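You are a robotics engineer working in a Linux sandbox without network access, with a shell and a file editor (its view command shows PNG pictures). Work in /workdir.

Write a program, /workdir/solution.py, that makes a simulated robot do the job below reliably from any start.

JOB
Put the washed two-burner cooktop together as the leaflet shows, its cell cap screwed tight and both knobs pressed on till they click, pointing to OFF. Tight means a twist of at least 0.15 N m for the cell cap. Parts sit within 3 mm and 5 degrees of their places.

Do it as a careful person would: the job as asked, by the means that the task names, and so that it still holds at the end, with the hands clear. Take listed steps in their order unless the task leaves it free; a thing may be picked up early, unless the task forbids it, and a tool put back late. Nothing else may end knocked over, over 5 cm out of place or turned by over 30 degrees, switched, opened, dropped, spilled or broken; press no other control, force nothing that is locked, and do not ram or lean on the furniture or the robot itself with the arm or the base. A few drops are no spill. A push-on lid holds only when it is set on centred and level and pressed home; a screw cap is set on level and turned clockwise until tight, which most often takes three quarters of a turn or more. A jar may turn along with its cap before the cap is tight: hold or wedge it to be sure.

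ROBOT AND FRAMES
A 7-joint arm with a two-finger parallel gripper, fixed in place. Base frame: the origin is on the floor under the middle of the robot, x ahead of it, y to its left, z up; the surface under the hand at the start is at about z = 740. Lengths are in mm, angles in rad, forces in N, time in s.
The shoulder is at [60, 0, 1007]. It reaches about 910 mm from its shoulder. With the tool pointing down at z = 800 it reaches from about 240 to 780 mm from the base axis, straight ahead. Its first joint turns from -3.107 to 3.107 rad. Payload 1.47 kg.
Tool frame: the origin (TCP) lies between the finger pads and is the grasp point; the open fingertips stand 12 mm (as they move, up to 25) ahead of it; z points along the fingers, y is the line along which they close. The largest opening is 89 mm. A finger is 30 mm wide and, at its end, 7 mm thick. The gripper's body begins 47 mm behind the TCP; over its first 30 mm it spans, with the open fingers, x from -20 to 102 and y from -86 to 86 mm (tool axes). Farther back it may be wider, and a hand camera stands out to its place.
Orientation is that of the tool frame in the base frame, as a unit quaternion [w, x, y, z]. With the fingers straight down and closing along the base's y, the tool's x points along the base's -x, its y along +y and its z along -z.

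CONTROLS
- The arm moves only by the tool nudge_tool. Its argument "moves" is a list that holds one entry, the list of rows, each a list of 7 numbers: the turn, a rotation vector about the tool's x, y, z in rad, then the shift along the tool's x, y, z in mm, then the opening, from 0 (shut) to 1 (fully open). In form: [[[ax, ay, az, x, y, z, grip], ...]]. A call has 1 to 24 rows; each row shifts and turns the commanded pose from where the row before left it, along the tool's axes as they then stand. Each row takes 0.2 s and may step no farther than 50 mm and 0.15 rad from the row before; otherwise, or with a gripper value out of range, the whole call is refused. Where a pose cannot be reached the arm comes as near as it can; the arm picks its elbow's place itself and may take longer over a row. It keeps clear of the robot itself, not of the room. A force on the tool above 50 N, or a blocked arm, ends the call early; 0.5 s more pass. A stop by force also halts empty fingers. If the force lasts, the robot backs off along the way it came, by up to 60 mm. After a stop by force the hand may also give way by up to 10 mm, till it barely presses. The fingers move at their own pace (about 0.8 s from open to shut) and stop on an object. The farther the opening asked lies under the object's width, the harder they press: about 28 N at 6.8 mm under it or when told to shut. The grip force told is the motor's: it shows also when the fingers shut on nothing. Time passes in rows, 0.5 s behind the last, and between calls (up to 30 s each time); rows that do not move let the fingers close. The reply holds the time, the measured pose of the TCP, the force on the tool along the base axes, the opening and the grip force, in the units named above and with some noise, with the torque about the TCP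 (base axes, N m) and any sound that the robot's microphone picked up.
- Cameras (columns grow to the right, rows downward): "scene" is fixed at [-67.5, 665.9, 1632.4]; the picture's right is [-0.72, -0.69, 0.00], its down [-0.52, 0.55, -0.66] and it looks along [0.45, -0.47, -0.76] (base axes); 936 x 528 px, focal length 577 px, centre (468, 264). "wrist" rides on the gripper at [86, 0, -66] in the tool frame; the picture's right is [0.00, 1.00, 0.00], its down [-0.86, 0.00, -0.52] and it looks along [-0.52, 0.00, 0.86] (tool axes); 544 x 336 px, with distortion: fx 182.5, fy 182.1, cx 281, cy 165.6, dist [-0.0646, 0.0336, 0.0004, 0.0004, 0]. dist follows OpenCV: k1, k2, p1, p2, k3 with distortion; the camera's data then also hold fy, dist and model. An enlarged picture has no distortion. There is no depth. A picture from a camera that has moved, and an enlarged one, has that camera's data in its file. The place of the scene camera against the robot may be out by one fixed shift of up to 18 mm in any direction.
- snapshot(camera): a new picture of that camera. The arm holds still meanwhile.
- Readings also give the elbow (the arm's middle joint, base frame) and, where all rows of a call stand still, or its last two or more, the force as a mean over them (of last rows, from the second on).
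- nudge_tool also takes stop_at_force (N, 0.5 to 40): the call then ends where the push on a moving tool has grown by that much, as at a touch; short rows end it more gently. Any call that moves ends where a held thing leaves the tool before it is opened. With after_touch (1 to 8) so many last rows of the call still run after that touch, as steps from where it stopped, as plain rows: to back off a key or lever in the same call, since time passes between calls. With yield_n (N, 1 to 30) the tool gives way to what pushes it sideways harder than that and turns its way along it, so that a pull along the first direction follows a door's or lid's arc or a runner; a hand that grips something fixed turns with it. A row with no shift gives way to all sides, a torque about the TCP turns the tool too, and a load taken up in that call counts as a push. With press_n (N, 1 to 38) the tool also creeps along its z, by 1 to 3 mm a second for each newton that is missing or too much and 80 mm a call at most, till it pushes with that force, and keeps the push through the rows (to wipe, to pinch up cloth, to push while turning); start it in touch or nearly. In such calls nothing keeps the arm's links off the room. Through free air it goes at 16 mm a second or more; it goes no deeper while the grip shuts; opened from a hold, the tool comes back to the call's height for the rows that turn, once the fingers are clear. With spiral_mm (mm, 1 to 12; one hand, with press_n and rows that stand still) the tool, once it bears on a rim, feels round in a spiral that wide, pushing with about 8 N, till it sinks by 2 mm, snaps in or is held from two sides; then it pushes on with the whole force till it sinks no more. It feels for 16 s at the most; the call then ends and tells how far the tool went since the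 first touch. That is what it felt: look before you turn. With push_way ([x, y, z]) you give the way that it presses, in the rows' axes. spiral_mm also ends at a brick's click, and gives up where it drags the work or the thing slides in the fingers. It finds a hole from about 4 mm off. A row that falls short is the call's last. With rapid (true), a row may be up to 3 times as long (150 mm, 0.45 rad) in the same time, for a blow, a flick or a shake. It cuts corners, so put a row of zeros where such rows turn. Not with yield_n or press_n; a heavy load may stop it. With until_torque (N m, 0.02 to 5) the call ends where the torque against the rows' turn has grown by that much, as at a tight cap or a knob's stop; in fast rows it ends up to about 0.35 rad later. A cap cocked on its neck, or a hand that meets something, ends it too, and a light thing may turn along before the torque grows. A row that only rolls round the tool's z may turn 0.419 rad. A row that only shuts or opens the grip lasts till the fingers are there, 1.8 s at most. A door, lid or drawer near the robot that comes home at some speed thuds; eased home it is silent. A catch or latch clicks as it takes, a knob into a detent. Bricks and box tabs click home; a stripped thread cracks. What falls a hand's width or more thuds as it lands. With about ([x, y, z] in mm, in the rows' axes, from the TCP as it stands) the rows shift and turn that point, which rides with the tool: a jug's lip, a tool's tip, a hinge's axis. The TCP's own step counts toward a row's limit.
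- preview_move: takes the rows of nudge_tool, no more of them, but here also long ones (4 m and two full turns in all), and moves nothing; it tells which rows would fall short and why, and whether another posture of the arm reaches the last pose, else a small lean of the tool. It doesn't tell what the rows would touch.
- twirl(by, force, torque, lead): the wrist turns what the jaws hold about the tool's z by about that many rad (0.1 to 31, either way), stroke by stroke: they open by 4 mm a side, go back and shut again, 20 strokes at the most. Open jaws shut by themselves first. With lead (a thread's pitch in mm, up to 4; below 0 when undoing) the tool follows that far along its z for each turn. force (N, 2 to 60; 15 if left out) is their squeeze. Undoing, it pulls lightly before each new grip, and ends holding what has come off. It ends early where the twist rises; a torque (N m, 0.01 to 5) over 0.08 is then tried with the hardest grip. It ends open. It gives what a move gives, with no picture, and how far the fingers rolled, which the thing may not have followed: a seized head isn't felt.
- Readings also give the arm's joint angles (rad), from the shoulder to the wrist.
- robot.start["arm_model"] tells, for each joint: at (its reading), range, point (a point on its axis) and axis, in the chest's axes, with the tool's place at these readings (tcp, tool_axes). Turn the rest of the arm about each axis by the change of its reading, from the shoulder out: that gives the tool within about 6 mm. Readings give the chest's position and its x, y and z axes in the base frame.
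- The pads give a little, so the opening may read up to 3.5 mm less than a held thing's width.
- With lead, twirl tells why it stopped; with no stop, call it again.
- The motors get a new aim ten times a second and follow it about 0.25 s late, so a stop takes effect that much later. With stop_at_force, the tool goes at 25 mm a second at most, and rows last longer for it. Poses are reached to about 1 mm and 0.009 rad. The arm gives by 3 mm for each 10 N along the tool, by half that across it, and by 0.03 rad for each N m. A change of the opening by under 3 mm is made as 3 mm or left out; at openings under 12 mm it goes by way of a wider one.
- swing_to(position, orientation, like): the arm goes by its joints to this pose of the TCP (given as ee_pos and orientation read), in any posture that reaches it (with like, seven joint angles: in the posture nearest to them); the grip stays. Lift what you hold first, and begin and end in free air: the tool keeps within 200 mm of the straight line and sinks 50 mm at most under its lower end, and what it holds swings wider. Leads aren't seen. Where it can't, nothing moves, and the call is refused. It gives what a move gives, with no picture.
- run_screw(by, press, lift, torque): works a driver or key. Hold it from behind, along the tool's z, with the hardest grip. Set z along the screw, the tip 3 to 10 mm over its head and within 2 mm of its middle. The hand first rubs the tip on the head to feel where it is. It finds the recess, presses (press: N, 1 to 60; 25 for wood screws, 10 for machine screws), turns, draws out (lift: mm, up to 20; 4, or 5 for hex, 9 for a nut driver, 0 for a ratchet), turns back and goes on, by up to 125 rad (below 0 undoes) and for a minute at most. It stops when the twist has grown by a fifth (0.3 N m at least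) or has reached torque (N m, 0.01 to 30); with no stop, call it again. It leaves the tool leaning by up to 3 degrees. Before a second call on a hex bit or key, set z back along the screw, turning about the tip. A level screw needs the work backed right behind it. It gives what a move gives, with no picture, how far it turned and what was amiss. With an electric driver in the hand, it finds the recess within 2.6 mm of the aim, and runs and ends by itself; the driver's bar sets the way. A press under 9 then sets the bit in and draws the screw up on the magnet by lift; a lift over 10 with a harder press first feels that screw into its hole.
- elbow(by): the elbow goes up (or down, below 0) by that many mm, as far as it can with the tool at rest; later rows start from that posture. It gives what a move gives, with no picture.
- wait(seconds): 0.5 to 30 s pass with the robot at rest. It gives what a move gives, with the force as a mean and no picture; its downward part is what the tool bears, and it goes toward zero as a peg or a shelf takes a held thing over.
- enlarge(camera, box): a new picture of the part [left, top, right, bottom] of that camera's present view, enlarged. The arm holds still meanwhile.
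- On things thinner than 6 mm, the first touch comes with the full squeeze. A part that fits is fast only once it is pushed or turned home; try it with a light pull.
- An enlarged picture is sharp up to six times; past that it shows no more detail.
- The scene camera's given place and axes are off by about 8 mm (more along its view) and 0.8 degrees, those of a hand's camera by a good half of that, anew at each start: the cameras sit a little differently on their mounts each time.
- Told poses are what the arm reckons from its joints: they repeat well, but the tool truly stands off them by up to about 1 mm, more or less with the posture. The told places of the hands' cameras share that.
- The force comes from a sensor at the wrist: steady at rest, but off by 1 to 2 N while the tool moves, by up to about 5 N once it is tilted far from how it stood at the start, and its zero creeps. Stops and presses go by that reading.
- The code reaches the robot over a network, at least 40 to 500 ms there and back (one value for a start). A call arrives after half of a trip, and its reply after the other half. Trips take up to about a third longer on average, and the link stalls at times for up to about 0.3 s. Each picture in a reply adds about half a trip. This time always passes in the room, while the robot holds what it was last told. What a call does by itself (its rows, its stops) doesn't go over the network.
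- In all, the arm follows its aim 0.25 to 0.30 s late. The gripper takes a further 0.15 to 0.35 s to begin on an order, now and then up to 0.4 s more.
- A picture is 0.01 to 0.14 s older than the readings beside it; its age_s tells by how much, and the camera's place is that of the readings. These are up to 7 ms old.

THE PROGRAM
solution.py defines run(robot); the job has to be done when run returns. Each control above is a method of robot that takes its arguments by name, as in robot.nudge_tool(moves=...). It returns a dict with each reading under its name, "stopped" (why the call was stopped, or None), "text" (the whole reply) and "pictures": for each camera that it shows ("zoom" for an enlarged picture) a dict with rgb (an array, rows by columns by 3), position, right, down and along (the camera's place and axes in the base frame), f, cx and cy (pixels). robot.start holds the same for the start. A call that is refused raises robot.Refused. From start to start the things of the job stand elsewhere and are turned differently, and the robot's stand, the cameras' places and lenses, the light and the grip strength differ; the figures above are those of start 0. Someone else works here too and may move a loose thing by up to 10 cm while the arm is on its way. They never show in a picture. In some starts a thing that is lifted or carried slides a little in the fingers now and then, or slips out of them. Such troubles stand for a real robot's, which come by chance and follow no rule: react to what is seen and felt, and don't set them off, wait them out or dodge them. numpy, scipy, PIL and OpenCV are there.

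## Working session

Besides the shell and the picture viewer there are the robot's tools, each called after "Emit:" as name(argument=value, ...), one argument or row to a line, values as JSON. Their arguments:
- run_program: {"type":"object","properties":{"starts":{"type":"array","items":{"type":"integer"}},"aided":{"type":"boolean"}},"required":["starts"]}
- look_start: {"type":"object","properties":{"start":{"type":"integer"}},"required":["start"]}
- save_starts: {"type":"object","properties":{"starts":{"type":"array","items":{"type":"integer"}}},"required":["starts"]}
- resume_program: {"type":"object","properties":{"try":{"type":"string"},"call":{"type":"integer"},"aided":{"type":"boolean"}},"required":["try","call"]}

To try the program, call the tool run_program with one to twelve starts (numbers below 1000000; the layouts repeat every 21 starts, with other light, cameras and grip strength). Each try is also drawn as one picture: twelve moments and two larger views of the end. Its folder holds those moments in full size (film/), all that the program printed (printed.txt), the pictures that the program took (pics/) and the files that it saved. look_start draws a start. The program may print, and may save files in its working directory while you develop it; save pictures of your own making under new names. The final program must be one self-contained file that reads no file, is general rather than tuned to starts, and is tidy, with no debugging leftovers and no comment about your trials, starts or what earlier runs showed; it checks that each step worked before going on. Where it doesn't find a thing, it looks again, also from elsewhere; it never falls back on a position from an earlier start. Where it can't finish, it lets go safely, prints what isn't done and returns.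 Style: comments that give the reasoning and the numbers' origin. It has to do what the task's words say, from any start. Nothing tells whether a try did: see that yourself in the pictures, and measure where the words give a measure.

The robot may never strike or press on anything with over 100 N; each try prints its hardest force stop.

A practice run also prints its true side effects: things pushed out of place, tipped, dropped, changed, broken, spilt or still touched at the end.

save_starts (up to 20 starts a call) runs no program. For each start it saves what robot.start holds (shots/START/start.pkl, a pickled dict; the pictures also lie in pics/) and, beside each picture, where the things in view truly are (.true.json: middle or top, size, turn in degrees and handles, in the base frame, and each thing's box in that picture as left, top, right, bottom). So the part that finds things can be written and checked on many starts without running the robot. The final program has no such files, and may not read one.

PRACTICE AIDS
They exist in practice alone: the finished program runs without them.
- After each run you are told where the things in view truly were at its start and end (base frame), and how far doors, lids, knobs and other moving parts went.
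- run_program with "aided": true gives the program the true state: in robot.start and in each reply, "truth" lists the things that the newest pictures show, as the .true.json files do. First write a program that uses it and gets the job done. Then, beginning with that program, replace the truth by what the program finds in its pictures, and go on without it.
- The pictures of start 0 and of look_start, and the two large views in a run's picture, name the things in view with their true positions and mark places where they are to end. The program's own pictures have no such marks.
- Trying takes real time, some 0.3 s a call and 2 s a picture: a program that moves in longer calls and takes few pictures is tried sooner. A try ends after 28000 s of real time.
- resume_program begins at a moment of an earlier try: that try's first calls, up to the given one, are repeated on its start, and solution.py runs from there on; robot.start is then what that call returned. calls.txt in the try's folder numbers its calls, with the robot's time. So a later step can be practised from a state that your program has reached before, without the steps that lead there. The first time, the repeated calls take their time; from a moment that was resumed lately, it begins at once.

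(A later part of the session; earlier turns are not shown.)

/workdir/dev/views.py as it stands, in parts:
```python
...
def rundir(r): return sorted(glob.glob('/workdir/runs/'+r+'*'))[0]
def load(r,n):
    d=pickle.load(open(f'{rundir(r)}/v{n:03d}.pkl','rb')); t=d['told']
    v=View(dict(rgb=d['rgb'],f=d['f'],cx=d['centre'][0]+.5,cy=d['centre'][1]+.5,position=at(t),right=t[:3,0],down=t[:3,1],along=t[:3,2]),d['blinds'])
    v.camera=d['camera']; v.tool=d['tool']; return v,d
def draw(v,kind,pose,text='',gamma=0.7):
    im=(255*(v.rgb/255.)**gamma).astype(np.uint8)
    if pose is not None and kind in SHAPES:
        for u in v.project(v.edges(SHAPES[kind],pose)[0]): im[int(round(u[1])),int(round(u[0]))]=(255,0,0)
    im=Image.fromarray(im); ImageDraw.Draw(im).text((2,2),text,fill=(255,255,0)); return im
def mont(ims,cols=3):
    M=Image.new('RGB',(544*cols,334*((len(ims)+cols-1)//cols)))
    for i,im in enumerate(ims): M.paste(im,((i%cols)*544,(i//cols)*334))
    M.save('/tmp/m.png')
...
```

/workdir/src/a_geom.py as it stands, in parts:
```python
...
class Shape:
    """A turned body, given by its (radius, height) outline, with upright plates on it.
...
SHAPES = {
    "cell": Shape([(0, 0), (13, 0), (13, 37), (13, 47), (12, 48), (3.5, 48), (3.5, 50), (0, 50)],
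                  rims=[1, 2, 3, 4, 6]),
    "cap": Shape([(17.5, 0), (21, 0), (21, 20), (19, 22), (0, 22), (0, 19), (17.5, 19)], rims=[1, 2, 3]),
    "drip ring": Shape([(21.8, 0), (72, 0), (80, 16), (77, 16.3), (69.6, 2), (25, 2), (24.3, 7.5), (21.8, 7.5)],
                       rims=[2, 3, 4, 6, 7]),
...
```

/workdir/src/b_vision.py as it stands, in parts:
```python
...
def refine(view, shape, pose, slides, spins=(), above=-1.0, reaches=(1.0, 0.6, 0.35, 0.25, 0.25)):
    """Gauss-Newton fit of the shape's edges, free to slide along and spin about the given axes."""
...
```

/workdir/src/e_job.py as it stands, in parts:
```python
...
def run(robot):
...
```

View /tmp/m.png

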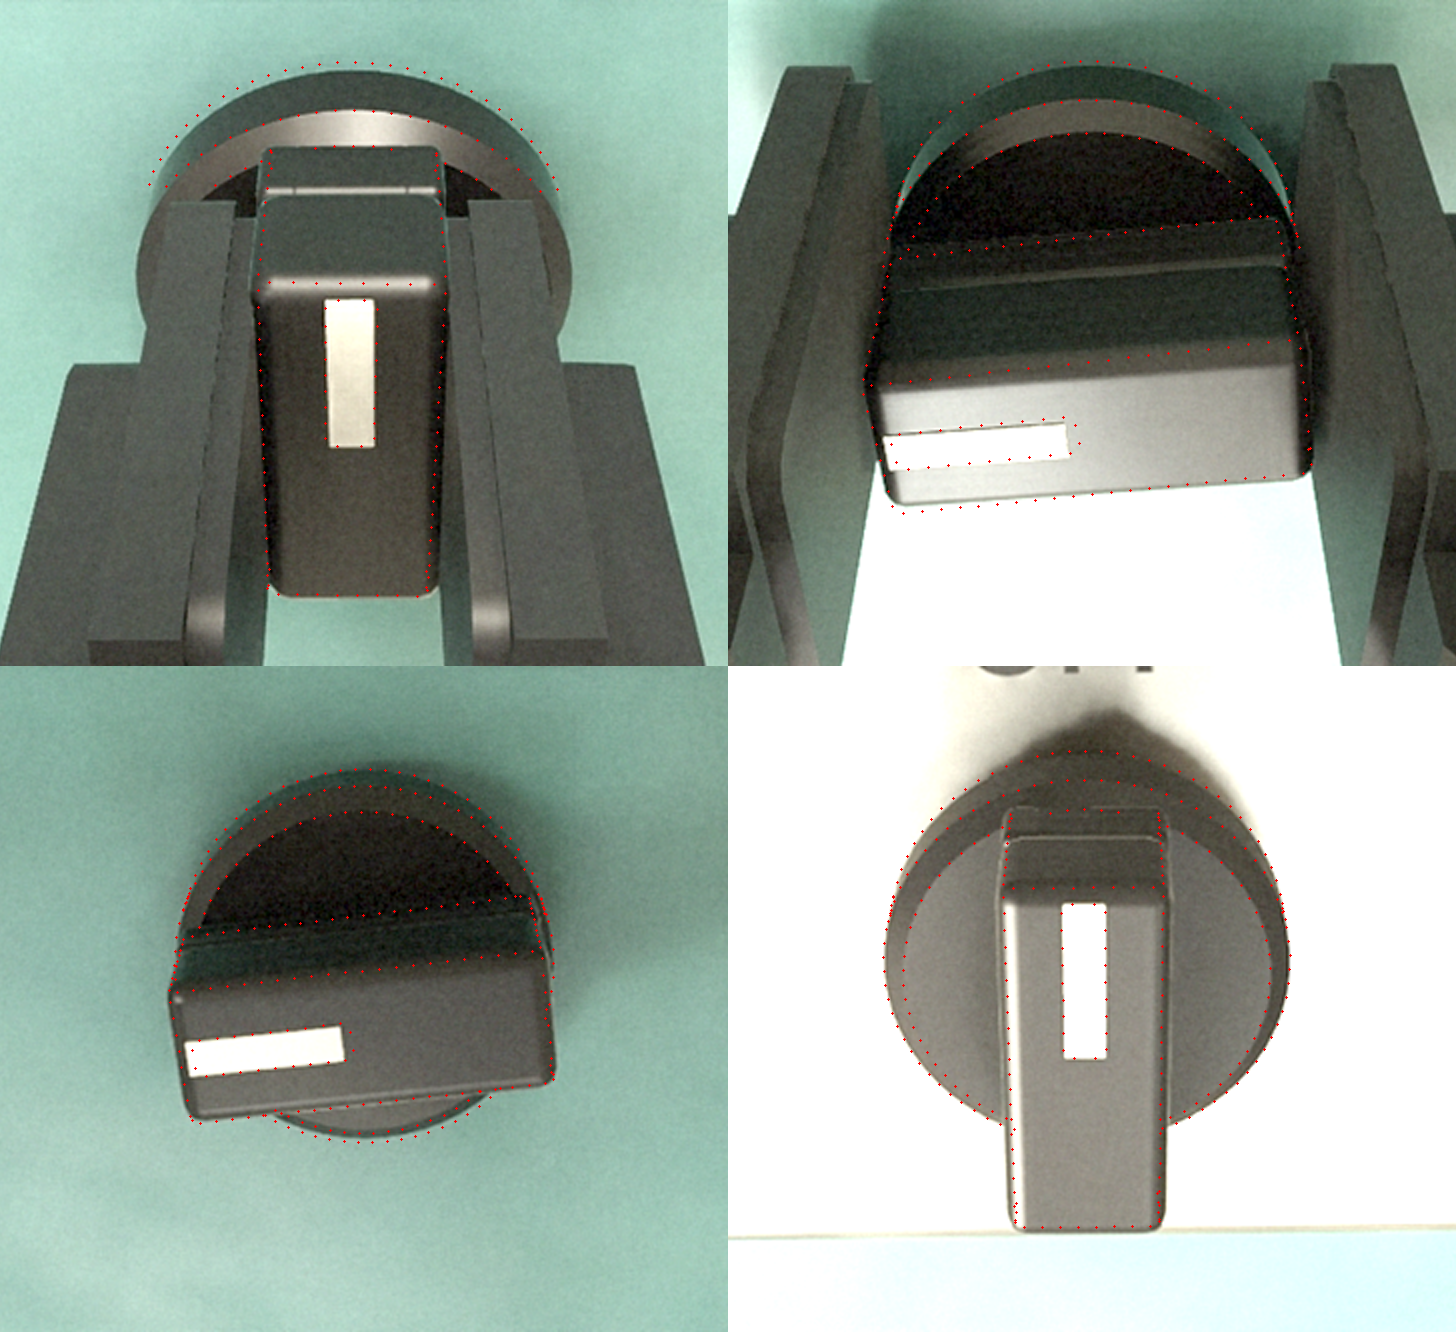

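```bash
cd /workdir && cat > dev/fitshape.py <<'EOF'
# fitshape.py kind run...   : coordinate descent on shape parameters over the saved close views
exec(open('/workdir/dev/views.py').read().split("if __name__")[0])
def knob(p):
    P=[(p['p0'],-p['pw'],p['pz']),(p['p1'],-p['pw'],p['pz']),(p['p1'],p['pw'],p['pz']),(p['p0'],p['pw'],p['pz'])]
    return Shape([(0,0),(p['r']-1,0),(p['r'],p['z0']),(p['r'],p['z1']),(p['r2'],p['z2']),(0,p['z2'])],rims=[2,3,4],period=2*np.pi,
      plates=[(0,p['half'],[(-p['l0'],p['z2']),(p['l0'],p['z2']),(p['l1'],p['top']),(-p['l1'],p['top'])])],marks=list(zip(P,P[1:]+P[:1])))
def drip(p):
    return Shape([(p['ri'],0),(72,0),(p['ro'],p['zo']),(p['r2'],p['z2']),(p['r3'],p['z3']),(25,2),(p['rc'],p['zc']),(p['ri'],p['zc'])],rims=[2,3,4,6,7])
def cup(p):
    r=p['r']; st=15 if r>25 else 11
    return Shape([(0,0),(st,0),(st,12),(r-6,13),(r,p['z0']),(r,p['z1']),(p['r2'],p['z1']),(p['r3'],p['z3']),(p['r3'],p['zj']),(p['rj'],p['zj']),(0,p['zj'])],rims=[4,5,6,7,9])
def ring(p):
    r=p['r']
    return Shape([(p['b'],0),(r-6.4,0),(r-6.4,p['z0']),(r,p['z0']),(r,p['z1']),(p['r2'],p['z2']),(p['b2'],p['z2']),(p['b'],p['z3'])],rims=[3,4,5,6,7])
def cover(p):
    r=p['r']; sp=r-13.4
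    return Shape([(0,0),(sp,0),(sp,p['z0']),(r,p['z0']),(r,p['z1']),(r/2,14.5),(0,15)],rims=[3,4])
def cap(p):
    return Shape([(17.5,0),(p['r'],p['z0']),(p['r'],p['z1']),(p['r2'],p['z2']),(0,p['z2']),(0,19),(17.5,19)],rims=[1,2,3])
def cell(p):
    r=p['r']
    return Shape([(0,0),(r,p['z0']),(r,p['zb']),(r,p['z1']),(p['r2'],p['z2']),(p['rn'],p['z2']),(p['rn'],p['zn']),(0,p['zn'])],rims=[1,2,3,4,6])
def stand(p):
    PR=[(p['a'],p['top']),(p['b'],p['zb']),(p['c'],p['zc']),(p['d'],p['h']),(p['e'],p['ze']),(p['f'],p['zf']),(p['g'],p['top'])]
    return Shape([(p['ri'],0),(p['ro'],0),(p['ro'],p['h']),(p['ri'],p['h'])],rims=[0,1,2,3],period=np.pi/2,plates=[(k*np.pi/2,p['half'],PR) for k in range(4)])
M={'knob':(knob,dict(p0=2,p1=16,pw=1.8,pz=25,r=19,z0=1,z1=7,r2=17,z2=9,half=6.5,l0=17,l1=16.8,top=24.7)),
'drip ring':(drip,dict(ri=21.8,ro=80,zo=16,r2=77,z2=16.3,r3=69.6,z3=2,rc=24.3,zc=7.5)),
'large cup':(cup,dict(r=28,z0=20,z1=32,r2=25,r3=24,z3=31,zj=25,rj=10.7)),'small cup':(cup,dict(r=22,z0=20,z1=32,r2=19,r3=18,z3=31,zj=25,rj=6.7)),
'large ring':(ring,dict(r=30,z0=6,z1=16,r2=29,z2=17,b2=17,b=16,z3=16)),'small ring':(ring,dict(r=24,z0=6,z1=16,r2=23,z2=17,b2=11,b=10,z3=16)),
'large cover':(cover,dict(r=29,z0=6,z1=13)),'small cover':(cover,dict(r=23,z0=6,z1=13)),
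'cap':(cap,dict(r=21,z0=0.1,z1=20,r2=19,z2=22)),'cell':(cell,dict(r=13,z0=0.1,zb=37,z1=47,r2=12,z2=48,rn=3.5,zn=50)),
'pot stand':(stand,dict(a=43,top=66,b=44,zb=60,c=85,zc=53,d=83,h=14,e=95,ze=10,f=98,zf=52,g=97,ri=82,ro=87,half=2.5))}
SEAT={'knob':816.5,'drip ring':815,'cup':817,'ring':842.5,'cover':853.5,'pot stand':815}
if __name__=='__main__':
    kind=sys.argv[1]; make,p=M[kind]; V=[]
    for r in sys.argv[2:]:
        for f in sorted(glob.glob(rundir(r)+'/v*.pkl')):
            v,d=load(r,int(f[-7:-4]))
            if d['kind']==kind and d['pose'] is not None:
                P=d['pose'].copy()
                if d['tag']!='in hand' and abs(P[2,3]-740)<0.01: V.append([v,P,0])
                elif d['tag']=='measure' and P[2,3]>800 and SEAT.get(kind,SEAT.get(kind.split()[-1])): P[2,3]=SEAT.get(kind,SEAT.get(kind.split()[-1])); V.append([v,P,0])
    V=V[:24]; S=make(p)
    def score(S,keep=False,reaches=(.35,.25)):
        F=[refine(v,S,P,(X,Y),[Z] if S.period else [],reaches=reaches) for v,P,_ in V]
        if keep:
            for x,f in zip(V,F): x[1]=f.pose
        return np.mean([f.match for f in F])
    best=score(S,True,(3,2,1,.6,.35,.25)); print(len(V),best)
    for step in (1,.5,.25,.25,.12):
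        for k in p:
            for sg in (1,-1):
                q=dict(p); q[k]=round(q[k]+sg*step,2)
                if q[k]<0: continue
                s=score(make(q))
                if s>best+0.001: best,p=s,q; score(make(p),True); break
    print(kind,round(best,3),p)
    S=make(p); SHAPES[kind]=S; mont([draw(v,kind,P) for v,P,_ in V[:9]])
EOF
(python3 dev/fitshape.py knob 011; for k in "large cup" "small cup" "large ring" "small ring" cap cell; do python3 dev/fitshape.py "$k" 011; done) > /tmp/a.txt 2>&1 &
(for k in "large cover" "small cover" "pot stand" "drip ring"; do python3 dev/fitshape.py "$k" 011; done) > /tmp/b.txt 2>&1; wait; cat /tmp/a.txt /tmp/b.txt
```

```text
8 0.6162693158414096
knob 0.75 {'p0': 2, 'p1': 16.5, 'pw': 1.68, 'pz': 25.5, 'r': 18.88, 'z0': 0.38, 'z1': 6.13, 'r2': 16.88, 'z2': 8.37, 'half': 7.0, 'l0': 17, 'l1': 17.05, 'top': 23.95}
4 0.6533019789712751
large cup 0.822 {'r': 28, 'z0': 20.88, 'z1': 31.5, 'r2': 24.88, 'r3': 23.87, 'z3': 30.5, 'zj': 24.75, 'rj': 10.45}
4 0.7127090977139194
small cup 0.784 {'r': 22, 'z0': 19, 'z1': 31.63, 'r2': 18.88, 'r3': 17.88, 'z3': 30.5, 'zj': 24.75, 'rj': 6.7}
4 0.8205828037723324
large ring 0.859 {'r': 30, 'z0': 5.63, 'z1': 15.63, 'r2': 29, 'z2': 16.75, 'b2': 16.88, 'b': 16, 'z3': 15.5}
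4 0.7962545966930984
small ring 0.841 {'r': 24, 'z0': 5.75, 'z1': 15.75, 'r2': 23, 'z2': 16.75, 'b2': 10.88, 'b': 10, 'z3': 15.62}
3 0.7797703636185517
cap 0.811 {'r': 20.88, 'z0': 0.1, 'z1': 20, 'r2': 18.88, 'z2': 22}
3 0.7599491446527202
cell 0.795 {'r': 13, 'z0': 0.6, 'zb': 36.75, 'z1': 46.75, 'r2': 12.12, 'z2': 48, 'rn': 3.5, 'zn': 49.88}
4 0.578353586333486
large cover 0.708 {'r': 28.88, 'z0': 5.88, 'z1': 12.62}
4 0.7149153147682401
small cover 0.755 {'r': 23, 'z0': 5.62, 'z1': 12.5}
8 0.6001094304648441
pot stand 0.664 {'a': 42.75, 'top': 65.5, 'b': 44, 'zb': 59.5, 'c': 86.5, 'zc': 52.5, 'd': 83.75, 'h': 13.5, 'e': 95.5, 'ze': 9.5, 'f': 98.25, 'zf': 52, 'g': 97, 'ri': 82, 'ro': 87, 'half': 2.38}
8 0.6200409498087771
drip ring 0.735 {'ri': 21.8, 'ro': 80, 'zo': 16.38, 'r2': 76.88, 'z2': 15.8, 'r3': 69.72, 'z3': 1.88, 'rc': 24.42, 'zc': 7.75}
```

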